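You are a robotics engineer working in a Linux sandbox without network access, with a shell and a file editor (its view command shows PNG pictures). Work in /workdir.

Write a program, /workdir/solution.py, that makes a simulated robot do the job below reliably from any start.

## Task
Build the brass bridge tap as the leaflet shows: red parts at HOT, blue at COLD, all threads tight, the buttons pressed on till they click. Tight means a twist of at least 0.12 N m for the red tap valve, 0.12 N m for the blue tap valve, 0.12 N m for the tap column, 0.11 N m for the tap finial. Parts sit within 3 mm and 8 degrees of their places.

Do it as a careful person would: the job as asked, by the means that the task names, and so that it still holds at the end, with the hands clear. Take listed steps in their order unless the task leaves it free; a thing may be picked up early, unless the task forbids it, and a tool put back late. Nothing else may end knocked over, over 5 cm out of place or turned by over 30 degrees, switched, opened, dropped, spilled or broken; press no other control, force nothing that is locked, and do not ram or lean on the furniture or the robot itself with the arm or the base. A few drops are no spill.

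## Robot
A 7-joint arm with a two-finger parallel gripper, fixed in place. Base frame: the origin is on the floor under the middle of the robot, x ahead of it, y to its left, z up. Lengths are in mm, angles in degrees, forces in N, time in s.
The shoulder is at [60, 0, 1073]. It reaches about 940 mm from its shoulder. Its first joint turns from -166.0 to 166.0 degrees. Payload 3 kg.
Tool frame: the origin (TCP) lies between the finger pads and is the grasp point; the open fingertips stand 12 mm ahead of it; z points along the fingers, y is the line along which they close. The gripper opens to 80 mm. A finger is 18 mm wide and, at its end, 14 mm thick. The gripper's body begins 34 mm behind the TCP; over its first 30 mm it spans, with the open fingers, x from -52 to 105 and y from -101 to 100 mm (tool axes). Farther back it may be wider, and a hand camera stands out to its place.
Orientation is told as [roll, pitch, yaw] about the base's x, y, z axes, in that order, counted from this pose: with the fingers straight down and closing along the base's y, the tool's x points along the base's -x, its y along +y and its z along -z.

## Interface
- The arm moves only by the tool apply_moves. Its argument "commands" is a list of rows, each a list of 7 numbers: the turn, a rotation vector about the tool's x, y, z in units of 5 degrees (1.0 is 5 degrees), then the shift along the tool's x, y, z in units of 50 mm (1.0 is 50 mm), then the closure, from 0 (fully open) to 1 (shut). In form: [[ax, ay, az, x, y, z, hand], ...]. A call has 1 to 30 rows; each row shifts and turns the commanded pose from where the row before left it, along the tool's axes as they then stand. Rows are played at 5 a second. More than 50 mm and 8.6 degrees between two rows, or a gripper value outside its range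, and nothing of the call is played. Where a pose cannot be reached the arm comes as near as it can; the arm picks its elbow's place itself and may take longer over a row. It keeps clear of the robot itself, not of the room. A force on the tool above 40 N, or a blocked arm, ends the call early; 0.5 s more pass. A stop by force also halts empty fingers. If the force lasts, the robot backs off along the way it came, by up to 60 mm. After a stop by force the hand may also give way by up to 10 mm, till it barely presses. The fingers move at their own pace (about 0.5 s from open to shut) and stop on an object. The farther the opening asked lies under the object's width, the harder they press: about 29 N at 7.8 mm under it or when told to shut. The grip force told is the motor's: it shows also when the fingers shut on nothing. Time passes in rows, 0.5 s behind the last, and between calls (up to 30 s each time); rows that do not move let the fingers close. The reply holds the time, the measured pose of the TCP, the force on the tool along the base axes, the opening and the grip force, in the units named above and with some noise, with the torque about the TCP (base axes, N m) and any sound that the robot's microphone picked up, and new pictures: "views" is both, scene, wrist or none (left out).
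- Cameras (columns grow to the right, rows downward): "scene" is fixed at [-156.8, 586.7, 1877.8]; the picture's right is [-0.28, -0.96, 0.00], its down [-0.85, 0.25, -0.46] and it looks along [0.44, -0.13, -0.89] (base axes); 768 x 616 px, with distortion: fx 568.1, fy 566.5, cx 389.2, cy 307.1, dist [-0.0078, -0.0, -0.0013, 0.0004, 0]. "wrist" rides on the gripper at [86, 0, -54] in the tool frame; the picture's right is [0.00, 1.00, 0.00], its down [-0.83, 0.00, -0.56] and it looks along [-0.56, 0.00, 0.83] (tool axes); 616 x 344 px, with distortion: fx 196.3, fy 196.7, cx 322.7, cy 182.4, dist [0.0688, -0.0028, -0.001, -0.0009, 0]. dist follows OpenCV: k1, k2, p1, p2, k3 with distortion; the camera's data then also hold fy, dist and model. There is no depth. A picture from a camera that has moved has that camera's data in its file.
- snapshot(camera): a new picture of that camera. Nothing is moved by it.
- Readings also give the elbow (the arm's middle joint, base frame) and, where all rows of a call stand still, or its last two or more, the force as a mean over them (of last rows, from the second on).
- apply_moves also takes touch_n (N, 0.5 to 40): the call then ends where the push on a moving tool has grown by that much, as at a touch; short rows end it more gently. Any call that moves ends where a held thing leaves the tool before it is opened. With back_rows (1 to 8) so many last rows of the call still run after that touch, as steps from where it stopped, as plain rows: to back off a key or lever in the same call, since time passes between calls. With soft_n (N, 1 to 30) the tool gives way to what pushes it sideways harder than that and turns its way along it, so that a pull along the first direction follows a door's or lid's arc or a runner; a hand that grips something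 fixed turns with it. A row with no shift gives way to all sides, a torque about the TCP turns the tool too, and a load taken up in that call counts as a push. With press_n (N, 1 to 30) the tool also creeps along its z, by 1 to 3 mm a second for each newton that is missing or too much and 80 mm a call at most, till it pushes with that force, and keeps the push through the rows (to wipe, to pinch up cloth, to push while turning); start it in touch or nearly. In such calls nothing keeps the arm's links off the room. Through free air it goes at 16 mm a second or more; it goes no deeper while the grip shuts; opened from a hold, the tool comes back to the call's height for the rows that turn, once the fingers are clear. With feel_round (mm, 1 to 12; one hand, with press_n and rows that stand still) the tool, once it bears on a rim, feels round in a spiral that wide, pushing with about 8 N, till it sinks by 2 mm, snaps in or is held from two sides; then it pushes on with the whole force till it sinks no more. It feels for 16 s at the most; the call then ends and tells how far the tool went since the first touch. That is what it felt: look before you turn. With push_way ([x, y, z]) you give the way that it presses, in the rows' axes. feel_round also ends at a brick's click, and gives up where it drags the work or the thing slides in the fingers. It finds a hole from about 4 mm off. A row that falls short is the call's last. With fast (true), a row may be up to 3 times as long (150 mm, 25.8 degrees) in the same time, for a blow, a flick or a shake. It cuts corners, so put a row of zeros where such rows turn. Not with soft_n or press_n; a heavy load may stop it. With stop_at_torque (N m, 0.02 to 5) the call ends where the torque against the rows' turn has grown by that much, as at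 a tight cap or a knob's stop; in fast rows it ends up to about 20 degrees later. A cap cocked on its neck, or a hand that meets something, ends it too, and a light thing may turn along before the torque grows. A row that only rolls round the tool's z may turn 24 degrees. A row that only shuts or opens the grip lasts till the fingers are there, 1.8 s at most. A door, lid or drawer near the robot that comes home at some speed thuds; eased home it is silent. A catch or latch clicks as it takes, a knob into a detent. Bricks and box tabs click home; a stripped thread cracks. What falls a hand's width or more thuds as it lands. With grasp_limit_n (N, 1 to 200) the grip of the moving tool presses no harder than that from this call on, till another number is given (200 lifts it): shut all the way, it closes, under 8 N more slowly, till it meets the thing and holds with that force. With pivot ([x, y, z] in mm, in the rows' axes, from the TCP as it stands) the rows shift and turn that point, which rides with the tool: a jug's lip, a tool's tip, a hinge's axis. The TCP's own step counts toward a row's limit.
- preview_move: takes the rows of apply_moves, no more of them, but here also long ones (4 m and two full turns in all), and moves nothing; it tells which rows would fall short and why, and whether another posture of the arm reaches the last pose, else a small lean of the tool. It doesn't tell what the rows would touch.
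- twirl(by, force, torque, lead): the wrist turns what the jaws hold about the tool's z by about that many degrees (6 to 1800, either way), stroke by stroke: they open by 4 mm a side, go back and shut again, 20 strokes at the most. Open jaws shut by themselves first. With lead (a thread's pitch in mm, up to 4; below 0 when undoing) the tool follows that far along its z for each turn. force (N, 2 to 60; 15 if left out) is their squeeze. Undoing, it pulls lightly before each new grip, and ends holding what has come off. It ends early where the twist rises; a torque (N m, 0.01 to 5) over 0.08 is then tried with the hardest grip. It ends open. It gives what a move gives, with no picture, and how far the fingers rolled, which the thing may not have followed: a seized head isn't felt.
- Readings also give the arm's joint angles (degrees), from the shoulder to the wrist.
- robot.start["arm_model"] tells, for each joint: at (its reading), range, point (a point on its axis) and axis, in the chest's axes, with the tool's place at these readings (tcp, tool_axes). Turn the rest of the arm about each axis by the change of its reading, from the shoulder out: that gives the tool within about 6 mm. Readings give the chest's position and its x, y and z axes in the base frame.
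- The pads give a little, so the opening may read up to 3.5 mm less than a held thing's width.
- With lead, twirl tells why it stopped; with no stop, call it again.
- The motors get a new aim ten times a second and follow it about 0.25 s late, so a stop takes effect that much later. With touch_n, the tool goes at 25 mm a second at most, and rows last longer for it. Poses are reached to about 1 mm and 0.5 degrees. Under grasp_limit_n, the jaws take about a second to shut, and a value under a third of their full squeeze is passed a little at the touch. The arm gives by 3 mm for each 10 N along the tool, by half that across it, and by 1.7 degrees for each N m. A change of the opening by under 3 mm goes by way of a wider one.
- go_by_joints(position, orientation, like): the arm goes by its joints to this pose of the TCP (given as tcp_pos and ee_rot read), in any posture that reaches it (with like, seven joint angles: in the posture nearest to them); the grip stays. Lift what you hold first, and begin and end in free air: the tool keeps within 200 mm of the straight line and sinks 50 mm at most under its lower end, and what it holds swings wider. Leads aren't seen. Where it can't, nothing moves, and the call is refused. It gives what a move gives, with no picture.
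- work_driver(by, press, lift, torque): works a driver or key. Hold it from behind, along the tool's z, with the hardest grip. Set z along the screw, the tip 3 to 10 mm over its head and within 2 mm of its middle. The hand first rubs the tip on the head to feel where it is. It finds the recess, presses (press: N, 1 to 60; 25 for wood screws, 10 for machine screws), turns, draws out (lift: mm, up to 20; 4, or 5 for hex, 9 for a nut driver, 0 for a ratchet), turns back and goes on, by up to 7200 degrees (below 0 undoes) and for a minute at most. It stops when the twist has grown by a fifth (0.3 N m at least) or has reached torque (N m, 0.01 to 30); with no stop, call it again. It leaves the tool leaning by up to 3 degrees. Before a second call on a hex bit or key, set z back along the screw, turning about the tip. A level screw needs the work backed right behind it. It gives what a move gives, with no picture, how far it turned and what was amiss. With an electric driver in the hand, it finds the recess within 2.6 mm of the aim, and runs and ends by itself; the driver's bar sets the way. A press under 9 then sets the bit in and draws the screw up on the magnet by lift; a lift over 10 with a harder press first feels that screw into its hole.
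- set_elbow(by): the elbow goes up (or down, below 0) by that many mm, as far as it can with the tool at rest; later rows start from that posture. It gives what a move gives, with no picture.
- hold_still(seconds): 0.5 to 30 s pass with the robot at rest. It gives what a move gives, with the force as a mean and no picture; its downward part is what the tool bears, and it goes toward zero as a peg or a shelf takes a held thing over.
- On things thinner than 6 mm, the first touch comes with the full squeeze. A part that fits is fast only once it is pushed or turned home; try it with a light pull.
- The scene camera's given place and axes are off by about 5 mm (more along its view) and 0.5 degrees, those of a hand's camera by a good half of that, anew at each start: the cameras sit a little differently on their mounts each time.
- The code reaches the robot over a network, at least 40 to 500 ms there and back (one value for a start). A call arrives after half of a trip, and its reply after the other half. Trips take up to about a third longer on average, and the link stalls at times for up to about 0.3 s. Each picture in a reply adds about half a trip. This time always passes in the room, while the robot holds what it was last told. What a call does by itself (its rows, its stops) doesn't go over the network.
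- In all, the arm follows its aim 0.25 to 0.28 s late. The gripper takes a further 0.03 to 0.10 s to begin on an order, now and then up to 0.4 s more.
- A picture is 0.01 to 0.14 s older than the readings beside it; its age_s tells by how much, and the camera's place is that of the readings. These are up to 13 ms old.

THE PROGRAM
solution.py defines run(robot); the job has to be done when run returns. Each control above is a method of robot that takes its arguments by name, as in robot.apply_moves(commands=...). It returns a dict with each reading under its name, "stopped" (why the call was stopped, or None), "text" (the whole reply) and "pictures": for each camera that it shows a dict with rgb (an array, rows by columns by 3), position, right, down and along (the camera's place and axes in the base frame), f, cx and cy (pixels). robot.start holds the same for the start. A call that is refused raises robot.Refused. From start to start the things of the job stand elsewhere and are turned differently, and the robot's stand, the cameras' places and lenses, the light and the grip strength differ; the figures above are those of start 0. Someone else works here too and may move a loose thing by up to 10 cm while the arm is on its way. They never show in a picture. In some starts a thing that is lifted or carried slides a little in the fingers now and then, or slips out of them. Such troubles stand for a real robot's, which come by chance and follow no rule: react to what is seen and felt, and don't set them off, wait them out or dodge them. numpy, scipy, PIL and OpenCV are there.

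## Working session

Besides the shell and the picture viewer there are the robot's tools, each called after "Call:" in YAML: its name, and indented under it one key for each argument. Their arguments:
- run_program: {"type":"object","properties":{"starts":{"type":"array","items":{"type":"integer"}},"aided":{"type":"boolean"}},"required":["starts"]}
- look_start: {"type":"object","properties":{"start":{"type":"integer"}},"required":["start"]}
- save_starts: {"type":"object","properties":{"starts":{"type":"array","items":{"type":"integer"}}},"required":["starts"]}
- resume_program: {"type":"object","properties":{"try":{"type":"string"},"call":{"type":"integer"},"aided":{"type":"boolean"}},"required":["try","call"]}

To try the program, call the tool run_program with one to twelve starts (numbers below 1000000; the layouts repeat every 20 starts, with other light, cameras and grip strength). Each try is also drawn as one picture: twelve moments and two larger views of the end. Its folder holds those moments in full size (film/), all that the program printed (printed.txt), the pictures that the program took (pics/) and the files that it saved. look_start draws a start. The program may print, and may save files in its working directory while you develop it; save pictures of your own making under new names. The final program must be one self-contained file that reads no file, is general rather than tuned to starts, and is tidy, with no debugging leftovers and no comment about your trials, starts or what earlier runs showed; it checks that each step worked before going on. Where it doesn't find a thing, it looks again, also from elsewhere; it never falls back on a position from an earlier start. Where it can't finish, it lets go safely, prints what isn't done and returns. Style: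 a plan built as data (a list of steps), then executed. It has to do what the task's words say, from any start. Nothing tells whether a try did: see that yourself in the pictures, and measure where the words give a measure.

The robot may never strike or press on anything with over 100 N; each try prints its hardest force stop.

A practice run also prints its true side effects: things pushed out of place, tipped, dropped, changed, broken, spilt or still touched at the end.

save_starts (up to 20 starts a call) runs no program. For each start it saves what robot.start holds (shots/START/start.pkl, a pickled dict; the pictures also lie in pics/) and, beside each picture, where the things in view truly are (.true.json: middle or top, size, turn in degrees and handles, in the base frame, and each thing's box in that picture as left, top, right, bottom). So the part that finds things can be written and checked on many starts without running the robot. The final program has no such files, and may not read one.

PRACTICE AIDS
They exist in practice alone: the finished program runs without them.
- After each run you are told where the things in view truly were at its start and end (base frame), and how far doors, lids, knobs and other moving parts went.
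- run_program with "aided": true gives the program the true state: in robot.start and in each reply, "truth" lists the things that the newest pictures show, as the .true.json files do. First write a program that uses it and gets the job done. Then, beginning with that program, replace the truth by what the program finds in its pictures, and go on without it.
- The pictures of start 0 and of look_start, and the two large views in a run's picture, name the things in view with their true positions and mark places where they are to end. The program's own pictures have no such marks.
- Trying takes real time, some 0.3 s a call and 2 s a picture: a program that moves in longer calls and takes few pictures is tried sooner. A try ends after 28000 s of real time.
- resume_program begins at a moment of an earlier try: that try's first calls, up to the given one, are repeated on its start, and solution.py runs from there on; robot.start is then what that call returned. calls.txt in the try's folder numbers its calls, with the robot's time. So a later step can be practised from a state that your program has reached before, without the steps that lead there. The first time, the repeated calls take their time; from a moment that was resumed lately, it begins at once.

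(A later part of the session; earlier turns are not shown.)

View /workdir/tmp/a.png

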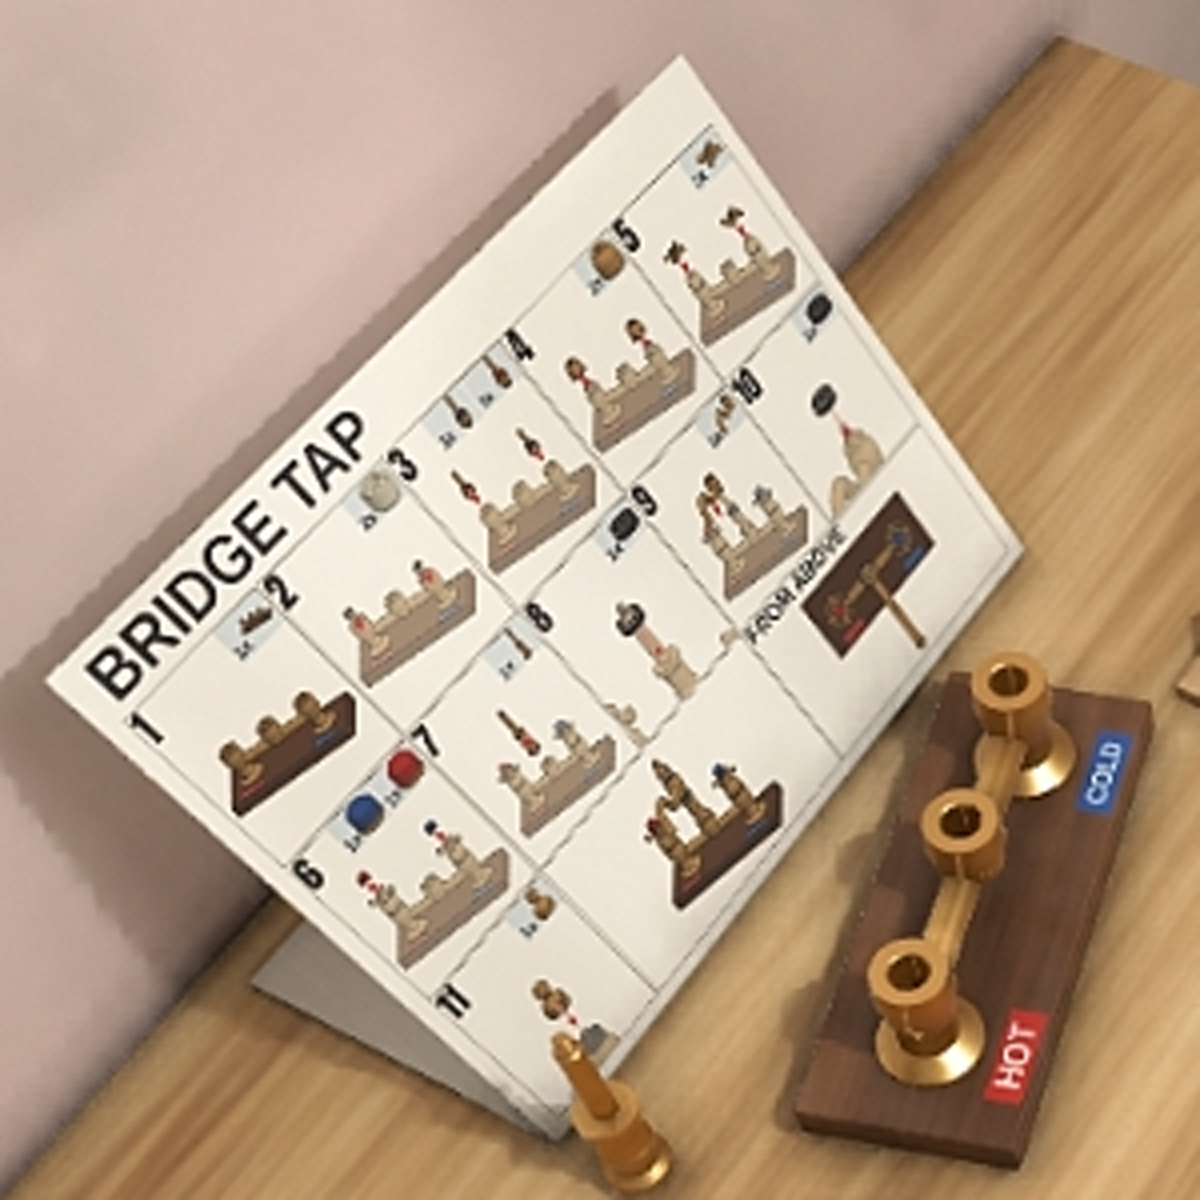

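View /workdir/tmp/b.png

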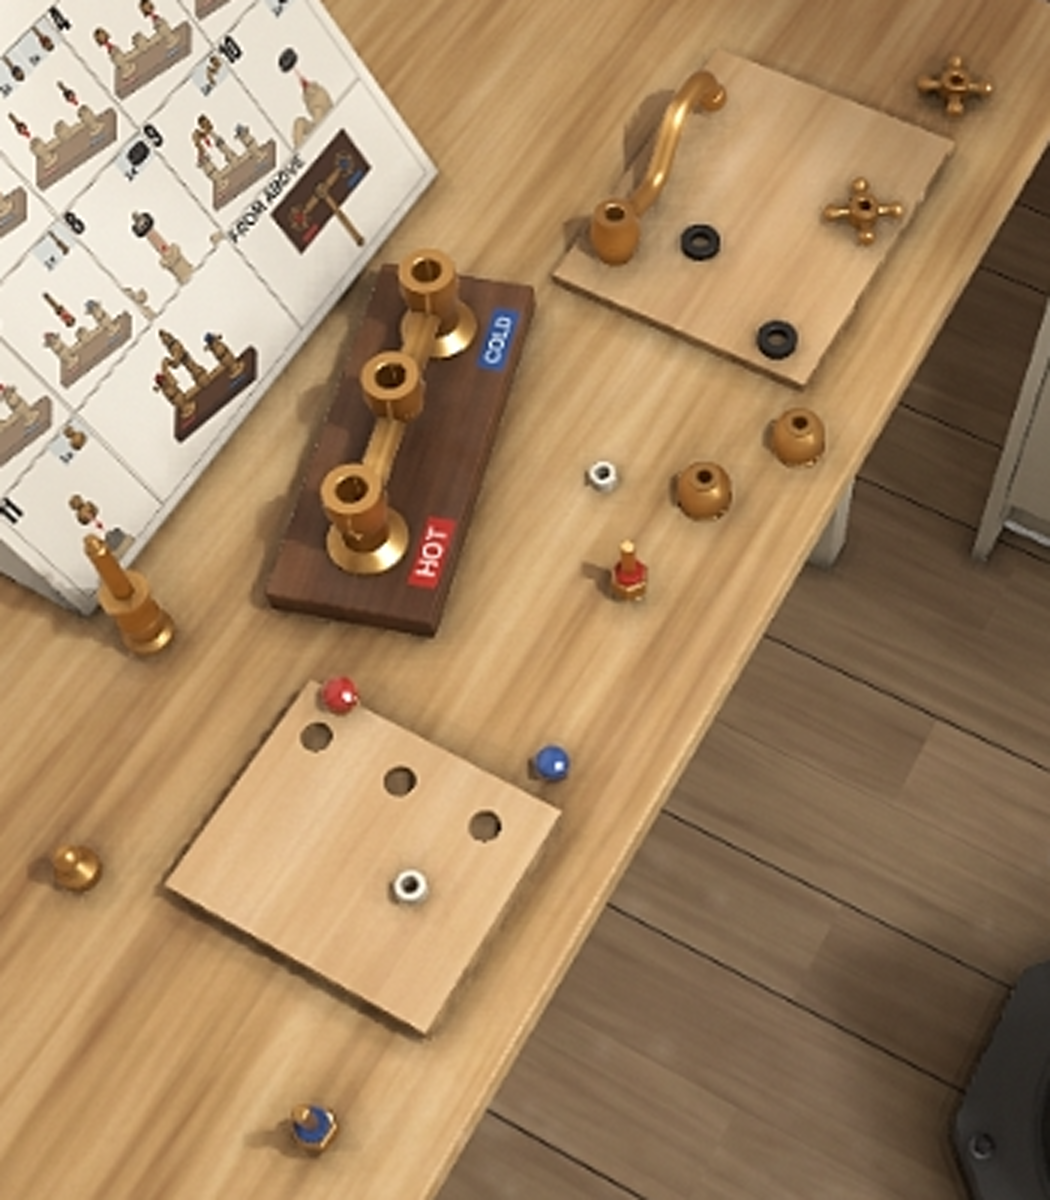

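View /workdir/tmp/m0.png

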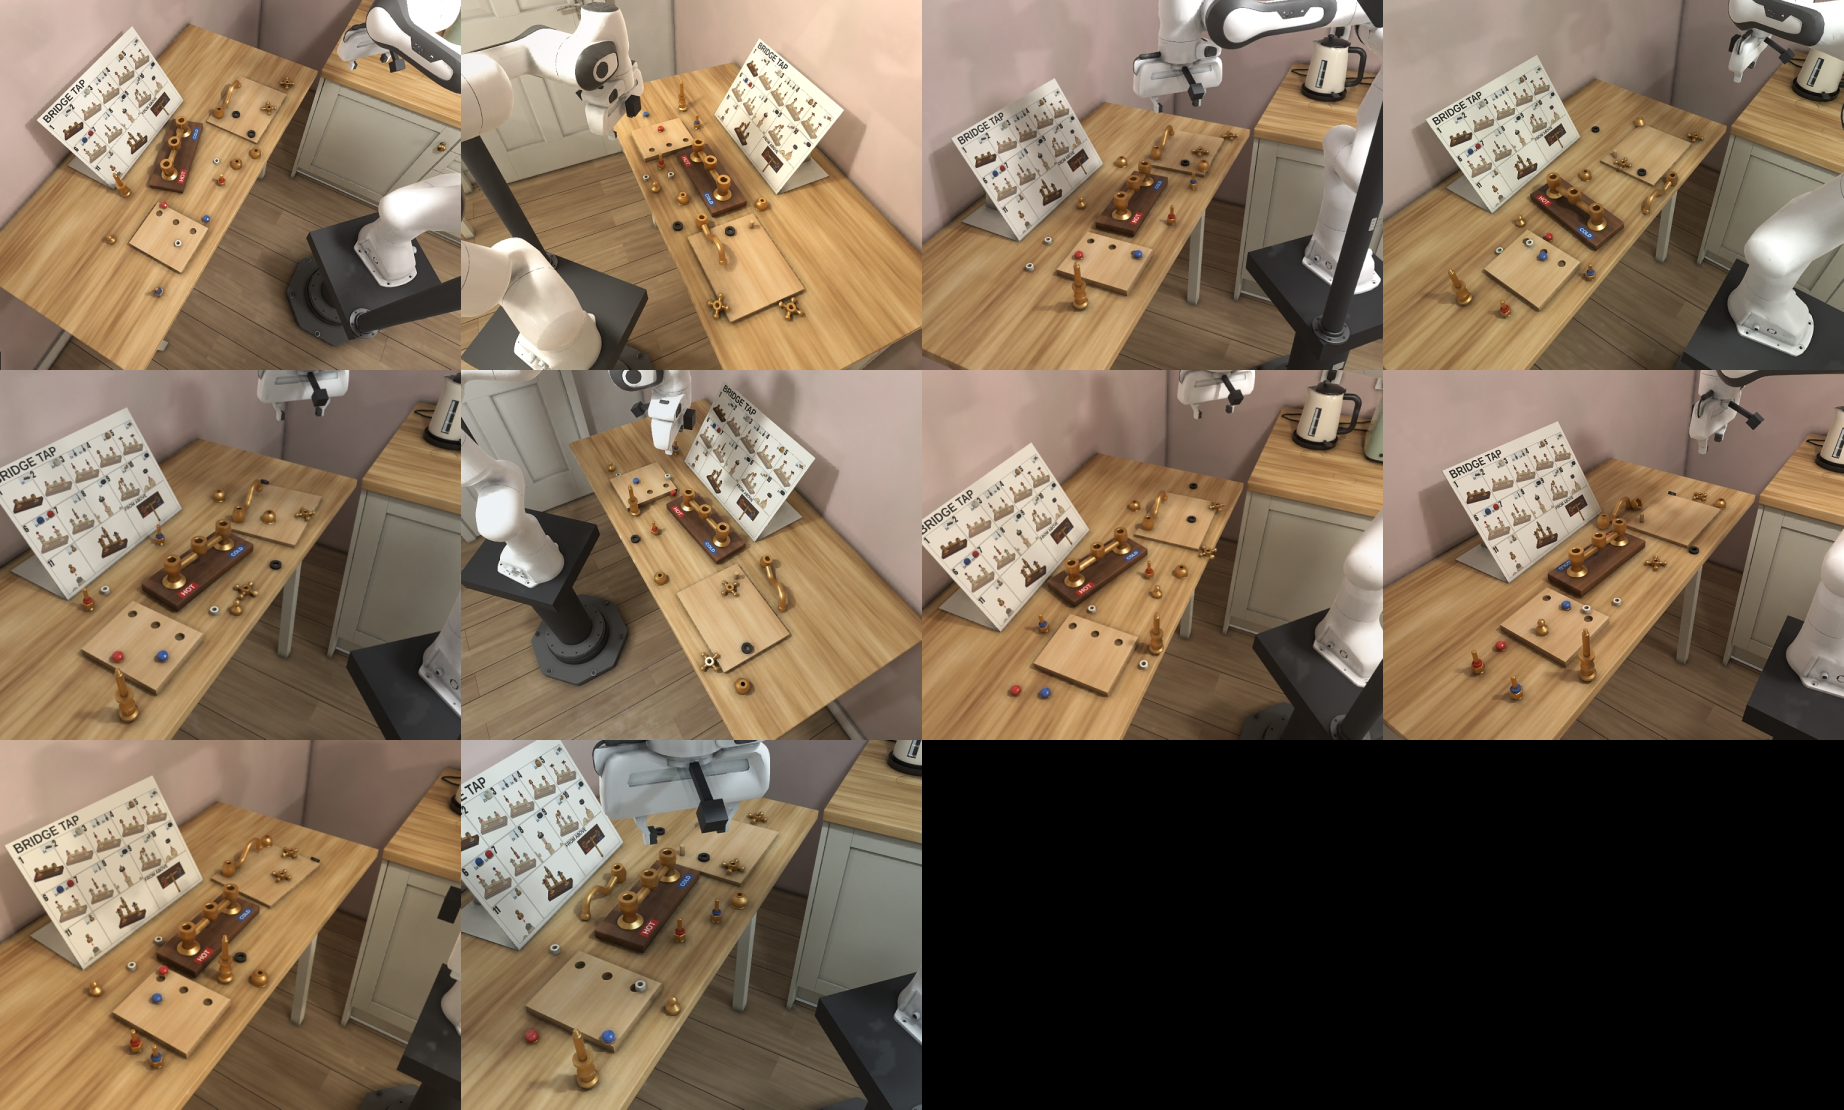

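View /workdir/tmp/m1.png

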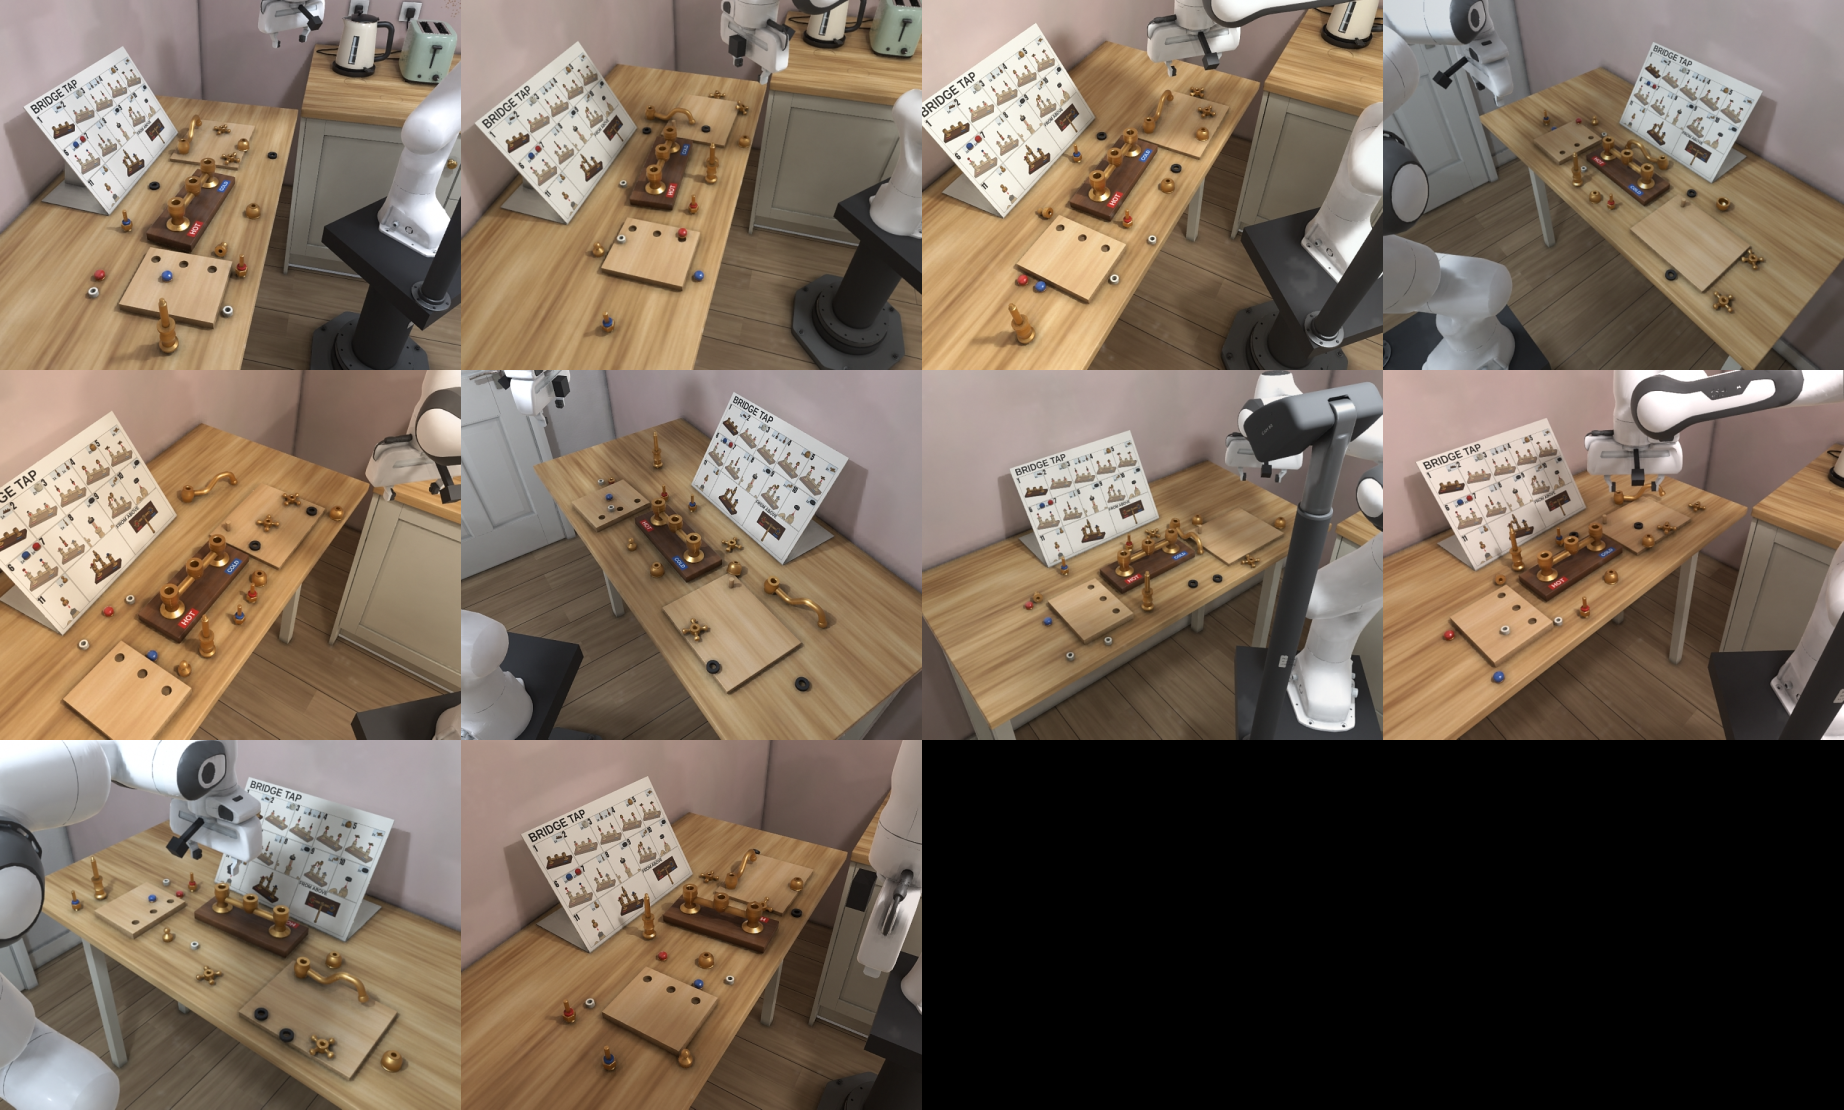

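```bash
cd /workdir; python3 -c "
import json,pickle,numpy as np
for i in range(20):
    t=json.load(open(f'shots/{i}/pics/000_scene.true.json'))
    s=pickle.load(open(f'shots/{i}/start.pkl','rb'))
    print('---',i,s['tcp_pos'],s['ee_rot'],'chest',s['chest position'],s['arm_model']['point'][0],'n',len(t['things']), 'scene',s['pictures']['scene']['position'],s['pictures']['scene']['f'],'wrist f',s['pictures']['wrist']['f'],s['pictures']['wrist']['dist'][:2],s['pictures']['wrist']['rgb'].shape)
    for th in t['things']:
        if th['name']=='bridge tap body' or th['tilt']>0 or 'spout'==th['name'][-5:] or set(th)-{'name','centre','size','yaw','tilt','foot_top_z','box'}:
            print('   ',{k:v for k,v in th.items() if k not in('box',)})
"
```

```text
--- 0 [426.5, 39.7, 1230.7] [0.0, 0.0, 0.0] chest [-0.1, 0.0, 1073.0] [60.0, 0.0, 0.0] n 16 scene [-156.8  586.7 1877.8] 568.1 wrist f 196.3 [ 0.0688 -0.0028] (344, 616, 3)
    {'name': 'bridge tap body', 'centre': [494.0, 591.0, 949.0], 'size': [270.0, 110.0, 90.0], 'yaw': -28.0, 'tilt': 0, 'foot_top_z': [904.0, 994.0]}
    {'name': 'swan spout', 'centre': [661.0, 364.0, 948.0], 'size': [35.0, 173.0, 70.0], 'yaw': 45.0, 'tilt': 4, 'foot_top_z': [907.0, 988.0]}
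--- 1 [34.6, 426.6, 1157.6] [0.0, 0.0, 0.0] chest [0.0, 0.1, 1072.9] [60.0, 0.0, 0.0] n 16 scene [ 469.8 -180.9 1730.1] 610.2 wrist f 196.3 [ 0.0688 -0.0028] (344, 616, 3)
    {'name': 'bridge tap body', 'centre': [233.0, 545.0, 949.0], 'size': [270.0, 110.0, 90.0], 'yaw': -45.0, 'tilt': 0, 'foot_top_z': [904.0, 994.0]}
    {'name': 'cross handle', 'centre': [390.0, 170.0, 919.0], 'size': [57.0, 57.0, 16.0], 'yaw': 95.0, 'tilt': 34, 'foot_top_z': [890.0, 949.0]}
    {'name': 'swan spout', 'centre': [316.0, 327.0, 944.0], 'size': [35.0, 173.0, 70.0], 'yaw': 42.0, 'tilt': 3, 'foot_top_z': [904.0, 983.0]}
--- 2 [176.8, 452.0, 1253.1] [0.0, 0.0, 0.0] chest [0.1, -0.1, 1073.0] [60.0, 0.0, 0.0] n 16 scene [-766.5  871.4 1724.3] 821.3 wrist f 196.3 [ 0.0688 -0.0028] (344, 616, 3)
    {'name': 'bridge tap body', 'centre': [298.0, 523.0, 949.0], 'size': [270.0, 110.0, 90.0], 'yaw': -41.0, 'tilt': 0, 'foot_top_z': [904.0, 994.0]}
    {'name': 'swan spout', 'centre': [551.0, 330.0, 948.0], 'size': [35.0, 173.0, 70.0], 'yaw': 48.0, 'tilt': 4, 'foot_top_z': [907.0, 988.0]}
--- 3 [339.8, -346.2, 1220.5] [0.0, 0.0, 0.0] chest [-0.2, 0.2, 1072.7] [60.0, 0.0, 0.0] n 16 scene [  86.5  647.1 1724.1] 643.5 wrist f 196.3 [ 0.0688 -0.0028] (344, 616, 3)
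    {'name': 'bridge tap body', 'centre': [580.0, 116.0, 949.0], 'size': [270.0, 110.0, 90.0], 'yaw': 172.0, 'tilt': 0, 'foot_top_z': [904.0, 994.0]}
    {'name': 'valve cover', 'centre': [660.0, -346.0, 924.0], 'size': [36.0, 36.0, 27.0], 'yaw': -119.0, 'tilt': 27, 'foot_top_z': [904.0, 945.0]}
    {'name': 'swan spout', 'centre': [420.0, -76.0, 929.0], 'size': [35.0, 173.0, 70.0], 'yaw': 179.0, 'tilt': 10, 'foot_top_z': [880.0, 979.0]}
--- 4 [495.1, 261.1, 1207.4] [0.0, 0.0, 0.0] chest [0.1, 0.1, 1073.1] [60.0, 0.0, 0.0] n 16 scene [-431.7  652.3 1598.2] 742.1 wrist f 196.3 [ 0.0688 -0.0028] (344, 616, 3)
    {'name': 'bridge tap body', 'centre': [358.0, 534.0, 949.0], 'size': [270.0, 110.0, 90.0], 'yaw': -53.0, 'tilt': 0, 'foot_top_z': [904.0, 994.0]}
    {'name': 'spout seal', 'centre': [693.0, 272.0, 917.0], 'size': [28.0, 28.0, 9.0], 'yaw': 84.0, 'tilt': 48, 'foot_top_z': [899.0, 934.0]}
    {'name': 'swan spout', 'centre': [573.0, 355.0, 948.0], 'size': [35.0, 173.0, 70.0], 'yaw': 51.0, 'tilt': 4, 'foot_top_z': [907.0, 988.0]}
--- 5 [482.2, 236.6, 1187.4] [0.0, 0.0, 0.0] chest [0.2, 0.0, 1073.0] [60.0, 0.0, 0.0] n 16 scene [ 737.3 -508.3 1796.3] 606.1 wrist f 196.3 [ 0.0688 -0.0028] (344, 616, 3)
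    {'name': 'bridge tap body', 'centre': [584.0, 184.0, 949.0], 'size': [270.0, 110.0, 90.0], 'yaw': -39.0, 'tilt': 0, 'foot_top_z': [904.0, 994.0]}
    {'name': 'cross handle', 'centre': [705.0, -228.0, 916.0], 'size': [57.0, 57.0, 16.0], 'yaw': 56.0, 'tilt': 14, 'foot_top_z': [902.0, 931.0]}
    {'name': 'swan spout', 'centre': [823.0, 34.0, 929.0], 'size': [35.0, 173.0, 70.0], 'yaw': 27.0, 'tilt': 10, 'foot_top_z': [880.0, 979.0]}
    {'name': 'red tap button', 'centre': [450.0, 289.0, 914.0], 'size': [22.0, 22.0, 16.0], 'yaw': -134.0, 'tilt': 90, 'foot_top_z': [901.0, 928.0]}
--- 6 [518.0, 211.6, 1255.6] [0.0, 0.0, 0.0] chest [-0.1, -0.1, 1073.0] [60.0, 0.0, 0.0] n 16 scene [-388.   745.6 1679.5] 678.6 wrist f 196.3 [ 0.0688 -0.0028] (344, 616, 3)
    {'name': 'bridge tap body', 'centre': [414.0, 584.0, 949.0], 'size': [270.0, 110.0, 90.0], 'yaw': -64.0, 'tilt': 0, 'foot_top_z': [904.0, 994.0]}
    {'name': 'valve seat', 'centre': [283.0, 643.0, 910.0], 'size': [18.0, 18.0, 12.0], 'yaw': 135.0, 'tilt': 180, 'foot_top_z': [904.0, 916.0]}
    {'name': 'swan spout', 'centre': [578.0, 350.0, 948.0], 'size': [35.0, 173.0, 70.0], 'yaw': 47.0, 'tilt': 4, 'foot_top_z': [907.0, 988.0]}
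--- 7 [438.6, -79.4, 1204.4] [0.0, 0.0, 0.0] chest [0.1, -0.1, 1072.9] [60.0, 0.0, 0.0] n 16 scene [ 103.1  845.7 1554.8] 687.5 wrist f 196.3 [ 0.0688 -0.0028] (344, 616, 3)
    {'name': 'bridge tap body', 'centre': [617.0, 141.0, 949.0], 'size': [270.0, 110.0, 90.0], 'yaw': 86.0, 'tilt': 0, 'foot_top_z': [904.0, 994.0]}
    {'name': 'valve cover', 'centre': [693.0, -170.0, 920.0], 'size': [36.0, 36.0, 27.0], 'yaw': 159.0, 'tilt': 127, 'foot_top_z': [895.0, 946.0]}
    {'name': 'swan spout', 'centre': [714.0, -87.0, 929.0], 'size': [35.0, 173.0, 70.0], 'yaw': 1.0, 'tilt': 10, 'foot_top_z': [879.0, 979.0]}
    {'name': 'spout seal', 'centre': [634.0, -309.0, 915.0], 'size': [28.0, 28.0, 9.0], 'yaw': 49.0, 'tilt': 36, 'foot_top_z': [900.0, 930.0]}
--- 8 [139.3, 349.2, 1192.4] [0.0, 0.0, 0.0] chest [-0.1, -0.0, 1073.1] [60.0, 0.0, 0.0] n 16 scene [ 166.5  916.2 1645.4] 762.6 wrist f 196.3 [ 0.0688 -0.0028] (344, 616, 3)
    {'name': 'bridge tap body', 'centre': [650.0, 270.0, 949.0], 'size': [270.0, 110.0, 90.0], 'yaw': -90.0, 'tilt': 0, 'foot_top_z': [904.0, 994.0]}
    {'name': 'spout seal', 'centre': [581.0, -154.0, 915.0], 'size': [28.0, 28.0, 9.0], 'yaw': 85.0, 'tilt': 36, 'foot_top_z': [904.0, 927.0]}
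    {'name': 'swan spout', 'centre': [741.0, -20.0, 948.0], 'size': [35.0, 173.0, 70.0], 'yaw': -5.0, 'tilt': 4, 'foot_top_z': [907.0, 988.0]}
--- 9 [100.4, 535.6, 1258.8] [0.0, 0.0, 0.0] chest [-0.0, 0.0, 1073.1] [60.0, 0.0, 0.0] n 16 scene [-420.   695.2 1577.1] 821.3 wrist f 196.3 [ 0.0688 -0.0028] (344, 616, 3)
    {'name': 'bridge tap body', 'centre': [384.0, 531.0, 949.0], 'size': [270.0, 110.0, 90.0], 'yaw': -42.0, 'tilt': 0, 'foot_top_z': [904.0, 994.0]}
    {'name': 'swan spout', 'centre': [446.0, 622.0, 929.0], 'size': [35.0, 173.0, 70.0], 'yaw': -130.0, 'tilt': 10, 'foot_top_z': [880.0, 979.0]}
--- 10 [450.6, 164.0, 1195.8] [0.0, 0.0, 0.0] chest [-0.1, 0.1, 1072.9] [60.0, 0.0, 0.0] n 16 scene [-441.9  910.  1543.1] 673.8 wrist f 196.3 [ 0.0688 -0.0028] (344, 616, 3)
    {'name': 'bridge tap body', 'centre': [250.0, 585.0, 949.0], 'size': [270.0, 110.0, 90.0], 'yaw': -53.0, 'tilt': 0, 'foot_top_z': [904.0, 994.0]}
    {'name': 'swan spout', 'centre': [537.0, 446.0, 948.0], 'size': [35.0, 173.0, 70.0], 'yaw': 44.0, 'tilt': 4, 'foot_top_z': [907.0, 988.0]}
    {'name': 'tap finial', 'centre': [97.0, 598.0, 914.0], 'size': [26.0, 26.0, 35.0], 'yaw': 45.0, 'tilt': 104, 'foot_top_z': [895.0, 934.0]}
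--- 11 [454.6, -270.6, 1205.1] [0.0, 0.0, 0.0] chest [0.1, 0.1, 1072.9] [60.0, 0.0, 0.0] n 16 scene [ 984.5  387.2 1624.1] 657.7 wrist f 196.3 [ 0.0688 -0.0028] (344, 616, 3)
    {'name': 'bridge tap body', 'centre': [647.0, -358.0, 949.0], 'size': [270.0, 110.0, 90.0], 'yaw': -131.0, 'tilt': 0, 'foot_top_z': [904.0, 994.0]}
    {'name': 'cross handle', 'centre': [280.0, -509.0, 919.0], 'size': [57.0, 57.0, 16.0], 'yaw': 3.0, 'tilt': 32, 'foot_top_z': [891.0, 947.0]}
    {'name': 'swan spout', 'centre': [514.0, -572.0, 935.0], 'size': [35.0, 173.0, 70.0], 'yaw': -141.0, 'tilt': 4, 'foot_top_z': [894.0, 977.0]}
--- 12 [328.9, 338.9, 1175.0] [0.0, 0.0, 0.0] chest [0.0, -0.1, 1073.1] [60.0, 0.0, 0.0] n 16 scene [-453.8  677.7 1691. ] 703.6 wrist f 196.3 [ 0.0688 -0.0028] (344, 616, 3)
    {'name': 'bridge tap body', 'centre': [299.0, 537.0, 949.0], 'size': [270.0, 110.0, 90.0], 'yaw': -42.0, 'tilt': 0, 'foot_top_z': [904.0, 994.0]}
    {'name': 'swan spout', 'centre': [495.0, 359.0, 948.0], 'size': [35.0, 173.0, 70.0], 'yaw': 47.0, 'tilt': 4, 'foot_top_z': [907.0, 988.0]}
    {'name': 'tap finial', 'centre': [235.0, 729.0, 914.0], 'size': [26.0, 26.0, 35.0], 'yaw': 94.0, 'tilt': 104, 'foot_top_z': [895.0, 934.0]}
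--- 13 [353.7, 295.7, 1236.7] [0.0, 0.0, 0.0] chest [-0.1, -0.1, 1073.0] [60.0, 0.0, 0.0] n 16 scene [  62.9 -482.5 1699. ] 612.3 wrist f 196.3 [ 0.0688 -0.0028] (344, 616, 3)
    {'name': 'bridge tap body', 'centre': [650.0, 120.0, 949.0], 'size': [270.0, 110.0, 90.0], 'yaw': -90.0, 'tilt': 0, 'foot_top_z': [904.0, 994.0]}
    {'name': 'valve cover', 'centre': [763.0, -164.0, 917.0], 'size': [36.0, 36.0, 27.0], 'yaw': 99.0, 'tilt': 180, 'foot_top_z': [904.0, 931.0]}
    {'name': 'swan spout', 'centre': [752.0, 139.0, 929.0], 'size': [35.0, 173.0, 70.0], 'yaw': -173.0, 'tilt': 10, 'foot_top_z': [880.0, 979.0]}
--- 14 [398.8, 96.7, 1159.0] [0.0, 0.0, 0.0] chest [0.1, -0.0, 1072.8] [60.0, 0.0, 0.0] n 16 scene [-164.1  550.2 1690.3] 727.4 wrist f 196.3 [ 0.0688 -0.0028] (344, 616, 3)
    {'name': 'bridge tap body', 'centre': [445.0, 517.0, 949.0], 'size': [270.0, 110.0, 90.0], 'yaw': -44.0, 'tilt': 0, 'foot_top_z': [904.0, 994.0]}
    {'name': 'swan spout', 'centre': [783.0, 429.0, 929.0], 'size': [35.0, 173.0, 70.0], 'yaw': 18.0, 'tilt': 10, 'foot_top_z': [880.0, 979.0]}
--- 15 [62.2, 550.2, 1220.5] [0.0, 0.0, 0.1] chest [-0.1, -0.0, 1073.1] [60.0, 0.0, 0.0] n 16 scene [ 583.5 -296.4 1677.3] 680.8 wrist f 196.3 [ 0.0688 -0.0028] (344, 616, 3)
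    {'name': 'bridge tap body', 'centre': [375.0, 474.0, 949.0], 'size': [270.0, 110.0, 90.0], 'yaw': -45.0, 'tilt': 0, 'foot_top_z': [904.0, 994.0]}
    {'name': 'valve cover', 'centre': [542.0, 401.0, 923.0], 'size': [36.0, 36.0, 27.0], 'yaw': -62.0, 'tilt': 24, 'foot_top_z': [901.0, 946.0]}
    {'name': 'swan spout', 'centre': [695.0, 319.0, 929.0], 'size': [35.0, 173.0, 70.0], 'yaw': 56.0, 'tilt': 10, 'foot_top_z': [880.0, 979.0]}
    {'name': 'red tap button', 'centre': [109.0, 708.0, 912.0], 'size': [22.0, 22.0, 16.0], 'yaw': -35.0, 'tilt': 180, 'foot_top_z': [904.0, 920.0]}
--- 16 [406.3, 185.8, 1161.2] [0.0, 0.0, 0.0] chest [0.0, -0.1, 1073.0] [60.0, 0.0, 0.0] n 16 scene [-825.1  340.4 1819.6] 821.3 wrist f 196.3 [ 0.0688 -0.0028] (344, 616, 3)
    {'name': 'bridge tap body', 'centre': [297.0, 486.0, 949.0], 'size': [270.0, 110.0, 90.0], 'yaw': -45.0, 'tilt': 0, 'foot_top_z': [904.0, 994.0]}
    {'name': 'swan spout', 'centre': [436.0, 381.0, 929.0], 'size': [35.0, 173.0, 70.0], 'yaw': -52.0, 'tilt': 10, 'foot_top_z': [880.0, 979.0]}
    {'name': 'tap finial', 'centre': [127.0, 768.0, 915.0], 'size': [26.0, 26.0, 35.0], 'yaw': 107.0, 'tilt': 105, 'foot_top_z': [893.0, 936.0]}
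--- 17 [299.3, 420.5, 1158.5] [0.0, 0.0, 0.0] chest [0.1, -0.0, 1073.0] [60.0, 0.0, 0.0] n 16 scene [-474.4  484.5 1559.7] 650.6 wrist f 196.3 [ 0.0688 -0.0028] (344, 616, 3)
    {'name': 'bridge tap body', 'centre': [326.0, 572.0, 949.0], 'size': [270.0, 110.0, 90.0], 'yaw': -45.0, 'tilt': 0, 'foot_top_z': [904.0, 994.0]}
    {'name': 'swan spout', 'centre': [661.0, 372.0, 943.0], 'size': [35.0, 173.0, 70.0], 'yaw': -4.0, 'tilt': 3, 'foot_top_z': [903.0, 983.0]}
    {'name': 'tap finial', 'centre': [279.0, 758.0, 915.0], 'size': [26.0, 26.0, 35.0], 'yaw': 13.0, 'tilt': 105, 'foot_top_z': [897.0, 933.0]}
--- 18 [519.1, 75.7, 1177.9] [0.0, 0.0, -0.1] chest [0.1, -0.1, 1073.1] [60.0, 0.0, 0.0] n 16 scene [ -81.  -474.3 1643.4] 806.5 wrist f 196.3 [ 0.0688 -0.0028] (344, 616, 3)
    {'name': 'bridge tap body', 'centre': [678.0, 108.0, 949.0], 'size': [270.0, 110.0, 90.0], 'yaw': 94.0, 'tilt': 0, 'foot_top_z': [904.0, 994.0]}
    {'name': 'swan spout', 'centre': [606.0, -162.0, 948.0], 'size': [35.0, 173.0, 70.0], 'yaw': 1.0, 'tilt': 4, 'foot_top_z': [907.0, 988.0]}
--- 19 [202.2, 522.0, 1244.9] [0.0, 0.0, 0.0] chest [-0.0, -0.1, 1073.0] [60.0, 0.0, 0.0] n 16 scene [ 194.2  985.6 1603.8] 724.2 wrist f 196.3 [ 0.0688 -0.0028] (344, 616, 3)
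    {'name': 'bridge tap body', 'centre': [576.0, 215.0, 949.0], 'size': [270.0, 110.0, 90.0], 'yaw': 4.0, 'tilt': 0, 'foot_top_z': [904.0, 994.0]}
    {'name': 'cross handle', 'centre': [509.0, 106.0, 922.0], 'size': [57.0, 57.0, 16.0], 'yaw': -94.0, 'tilt': 29, 'foot_top_z': [900.0, 944.0]}
    {'name': 'spout seal', 'centre': [647.0, -156.0, 917.0], 'size': [28.0, 28.0, 9.0], 'yaw': 33.0, 'tilt': 50, 'foot_top_z': [899.0, 935.0]}
    {'name': 'swan spout', 'centre': [625.0, -10.0, 948.0], 'size': [35.0, 173.0, 70.0], 'yaw': 0.0, 'tilt': 4, 'foot_top_z': [907.0, 988.0]}
```

```bash
cd /workdir; cat > solution.py <<'EOF'
import numpy as np, pickle, time
from scipy.spatial.transform import Rotation as Rot
R0=np.diag([-1.,1,-1])
def pose(r): return np.array(r['tcp_pos'],float), Rot.from_euler('xyz',r['ee_rot'],degrees=True).as_matrix()@R0
def down(yaw,tilt=0): return Rot.from_euler('z',yaw,degrees=True).as_matrix()@Rot.from_euler('y',tilt,degrees=True).as_matrix()@R0
class Arm:
    def __init__(s,robot): s.robot=robot; s.r=robot.start; s.hand=0
    def move(s,p,R,views='none',**kw):
        p0,Ra=pose(s.r)
        rv=Rot.from_matrix(Ra.T@R).as_rotvec(degrees=True)
        n=int(max(1,np.ceil(np.linalg.norm(p-p0)/45),np.ceil(np.linalg.norm(rv)/8)))
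        rows=[];Rc=Ra
        for i in range(n):
            rows.append([*(rv/n/5),*(Rc.T@(p-p0)/n/50),s.hand]); Rc=Rc@Rot.from_rotvec(rv/n,degrees=True).as_matrix()
        rows=[[float(x) for x in r] for r in rows]
        while rows:
            t=time.time()
            s.r=s.robot.apply_moves(commands=rows[:30],views=views if len(rows)<=30 else 'none',**kw); rows=rows[30:]
            p1,R1=pose(s.r)
            print('move',n,'err',np.round(p1-p,1),np.round(Rot.from_matrix(R1@R.T).as_rotvec(degrees=True),2),s.r['stopped'],s.r['time'],'real',round(time.time()-t,2),s.r['joint angles'])
        return s.r
def run(robot):
    a=Arm(robot)
    T=robot.start['truth']
    print(T)
    print(dir(robot))
    log=[]
    def shot(tag):
        t=time.time()
        r=robot.snapshot(camera='wrist'); print(tag,'snap',time.time()-t, r.keys() if not log else '')
        log.append((tag,a.r,r))
    import json
    th=json.load(open('/workdir/shots/0/pics/000_scene.true.json'))['things']
    body=np.array(th[0]['centre'])
    # leaflet
    yaw=47
    for dx in (-130,0,130):
      for z,back in ((1170,0),(1090,60)):
        u=np.array([np.cos(np.radians(yaw)),np.sin(np.radians(yaw)),0]); v=np.array([-u[1],u[0],0])
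        p=np.array([body[0],body[1],z])+u*(100-back)+v*dx
        a.move(p,down(yaw,0)); shot('leaf')
    print(a.r['text'])
    for t in th:
        c=np.array(t['centre']); top=t['foot_top_z'][1]
        yaw=np.degrees(np.arctan2(c[1],c[0]-60))
        p0,_=pose(a.r)
        a.move(np.array([p0[0],p0[1],1120]),pose(a.r)[1])
        a.move(np.array([c[0],c[1],1120]),down(yaw))
        a.move(np.array([c[0],c[1],top+25]),down(yaw))
        a.move(np.array([c[0],c[1],top+25]),down(yaw))
        shot(t['name'])
    pickle.dump(log,open('log.pkl','wb'))
EOF
```

```text
(no output)
```

Call:
run_program:
  starts: [0]
  aided: true

```text
start 0: the program ran to its end; ended at 107 s after 92 calls; force stops 0; side effects: none; picture: runs/002_start0/film.png
truly, at the start (base frame, mm): bridge tap body middle [494.0, 591.0, 949.0], turned -28.0 degrees; valve seat middle [435.0, 472.0, 910.0], turned -123.0 degrees; valve cover middle [404.0, 411.0, 917.0], turned -165.0 degrees; cross handle middle [589.0, 236.0, 924.0], turned -13.0 degrees; valve seat middle [186.0, 654.0, 928.0], turned 85.0 degrees; valve cover middle [426.0, 338.0, 917.0], turned 180.0 degrees; cross handle middle [694.0, 124.0, 912.0], turned -112.0 degrees; spout seal middle [501.0, 329.0, 920.0], turned -23.0 degrees; swan spout middle [661.0, 364.0, 948.0], turned 45.0 degrees; spout seal middle [598.0, 355.0, 920.0], turned -83.0 degrees; red tap valve middle [351.0, 477.0, 933.0], turned 7.0 degrees; red tap button middle [318.0, 669.0, 930.0], turned -117.0 degrees; blue tap valve middle [71.0, 733.0, 933.0], turned -80.0 degrees; blue tap button middle [245.0, 556.0, 912.0], turned -4.0 degrees; tap column middle [404.0, 778.0, 968.0], turned -138.0 degrees; tap finial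 middle [260.0, 842.0, 921.0], turned -107.0 degrees
truly, at the end (base frame, mm): bridge tap body middle [494.0, 591.0, 949.0], turned -28.0 degrees; cross handle middle [589.0, 236.0, 924.0], turned -13.0 degrees; valve seat middle [186.0, 654.0, 928.0], turned 85.0 degrees; cross handle middle [694.0, 124.0, 912.0], turned -112.0 degrees; swan spout middle [661.0, 364.0, 948.0], turned 45.0 degrees; spout seal middle [598.0, 355.0, 920.0], turned -83.0 degrees; red tap valve middle [351.0, 477.0, 933.0], turned 7.0 degrees; red tap button middle [318.0, 669.0, 930.0], turned -117.0 degrees; blue tap valve middle [71.0, 733.0, 933.0], turned -80.0 degrees; blue tap button middle [245.0, 556.0, 912.0], turned -4.0 degrees; tap column middle [404.0, 778.0, 968.0], turned -138.0 degrees; tap finial middle [260.0, 842.0, 921.0], turned -107.0 degrees; parts block middle [220.0, 675.0, 913.0], turned -45.0 degrees; leaflet middle [645.0, 735.0, 1037.0], turned -45.0 degrees
.05  0.39] None 79.9 real 1.44 [51.8, 7.3, 7.0, 122.4, -1.2, 50.3, 0.5]
red tap valve snap 1.0420010089874268 
move 3 err [ 1.5 -0.4 -2.3] [ 0.09 -0.05 -0.  ] None 81.5 real 1.22 [50.7, 0.1, 7.8, 111.5, 0.0, 68.3, -0.5]
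move 5 err [ 0.  -2.5  2.4] [-0.35 -0.08 -0.41] None 83.2 real 1.28 [63.8, 31.9, 7.6, 65.9, -4.2, 82.8, 2.3]
move 4 err [-0.2  2.3 -1.3] [-0.13 -0.06  0.19] None 84.7 real 1.11 [62.9, 36.7, 8.0, 81.8, -5.5, 62.0, 2.9]
move 1 err [0.6 0.6 0. ] [-0.09  0.04  0.09] None 85.7 real 1.29 [62.7, 36.4, 8.0, 82.1, -5.5, 61.9, 2.8]
red tap button snap 0.9614622592926025 
move 4 err [-1.   1.7  1.8] [ 0.09 -0.04 -0.  ] None 87.3 real 1.12 [62.9, 32.8, 9.3, 64.6, -5.1, 82.9, 2.3]
move 6 err [ 1.3  1.6 -1.6] [-0.   -0.1  -0.24] None 89.2 real 1.14 [79.1, 38.4, 17.1, 57.0, -10.6, 85.9, 4.5]
move 3 err [ 0.8 -1.1  1. ] [ 0.    0.1  -0.24] None 90.6 real 1.02 [78.7, 38.6, 14.5, 75.5, -9.7, 67.1, 5.0]
move 1 err [-0.4 -1.2 -0.8] [0.   0.1  0.26] None 91.5 real 1.45 [78.7, 38.7, 14.6, 75.7, -9.8, 66.8, 4.7]
blue tap valve snap 1.120384693145752 
move 3 err [-2.1  2.1  0.6] [ 0.1 -0.   0. ] None 93.0 real 0.95 [80.0, 37.8, 15.7, 57.4, -9.5, 85.7, 3.9]
move 6 err [ 1.6 -2.9 -2. ] [0.06 0.19 0.  ] None 94.9 real 1.28 [61.3, 4.5, 10.4, 106.0, -0.6, 69.5, 0.2]
move 4 err [1.1 3.1 0.5] [ 0.09 -0.03  0.  ] None 96.3 real 1.09 [64.5, 15.7, 7.4, 117.6, -2.8, 46.7, 1.8]
move 1 err [-0.1 -0.7 -0.2] [ 0.09 -0.03  0.1 ] None 97.2 real 1.48 [64.4, 15.2, 7.4, 118.5, -2.7, 46.3, 1.8]
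blue tap button snap 1.1287462711334229 
move 4 err [-1.1 -2.   5.2] [-0.13 -0.06 -0.  ] None 98.9 real 1.03 [62.6, 4.2, 9.3, 105.3, -0.8, 70.6, 0.5]
move 7 err [-52.2 -73.7  -3.9] [0.   0.   1.85] None 101.2 real 1.81 [65.6, 55.0, 6.4, 27.0, -5.3, 98.2, 0.5]
move 3 err [-52.2 -73.6  57.8] [0.   0.   1.85] None 102.0 real 0.75 [65.5, 53.5, 6.2, 29.9, -5.0, 96.8, 0.6]
move 3 err [-51.2 -72.7  55.9] [0.   0.   1.85] None 102.9 real 1.52 [65.9, 55.4, 5.4, 26.7, -4.5, 98.0, 0.3]
tap column snap 1.1164629459381104 
move 1 err [-0.6 -1.9 -1.3] [ 0.09 -0.04  0.  ] None 104.1 real 0.91 [66.0, 55.8, 5.2, 25.0, -4.4, 99.2, 0.2]
move 4 err [  92.2 -138.7   -1.1] [ 0.1  -0.03 -8.64] None 105.0 real 0.67 [66.0, 55.8, 5.2, 25.0, -4.4, 99.2, 0.2]
move 6 err [  88.4 -133.7  148. ] [ 0.19 -0.06 -8.64] None 105.8 real 0.78 [66.4, 55.9, 5.2, 26.0, -4.4, 98.1, 0.7]
move 5 err [  78.2 -122.8  130.7] [ 0.38 -0.12 -7.44] None 106.9 real 0.8 [68.4, 54.7, 1.6, 30.7, -1.3, 94.2, 0.0]
tap finial snap 1.3347504138946533
```

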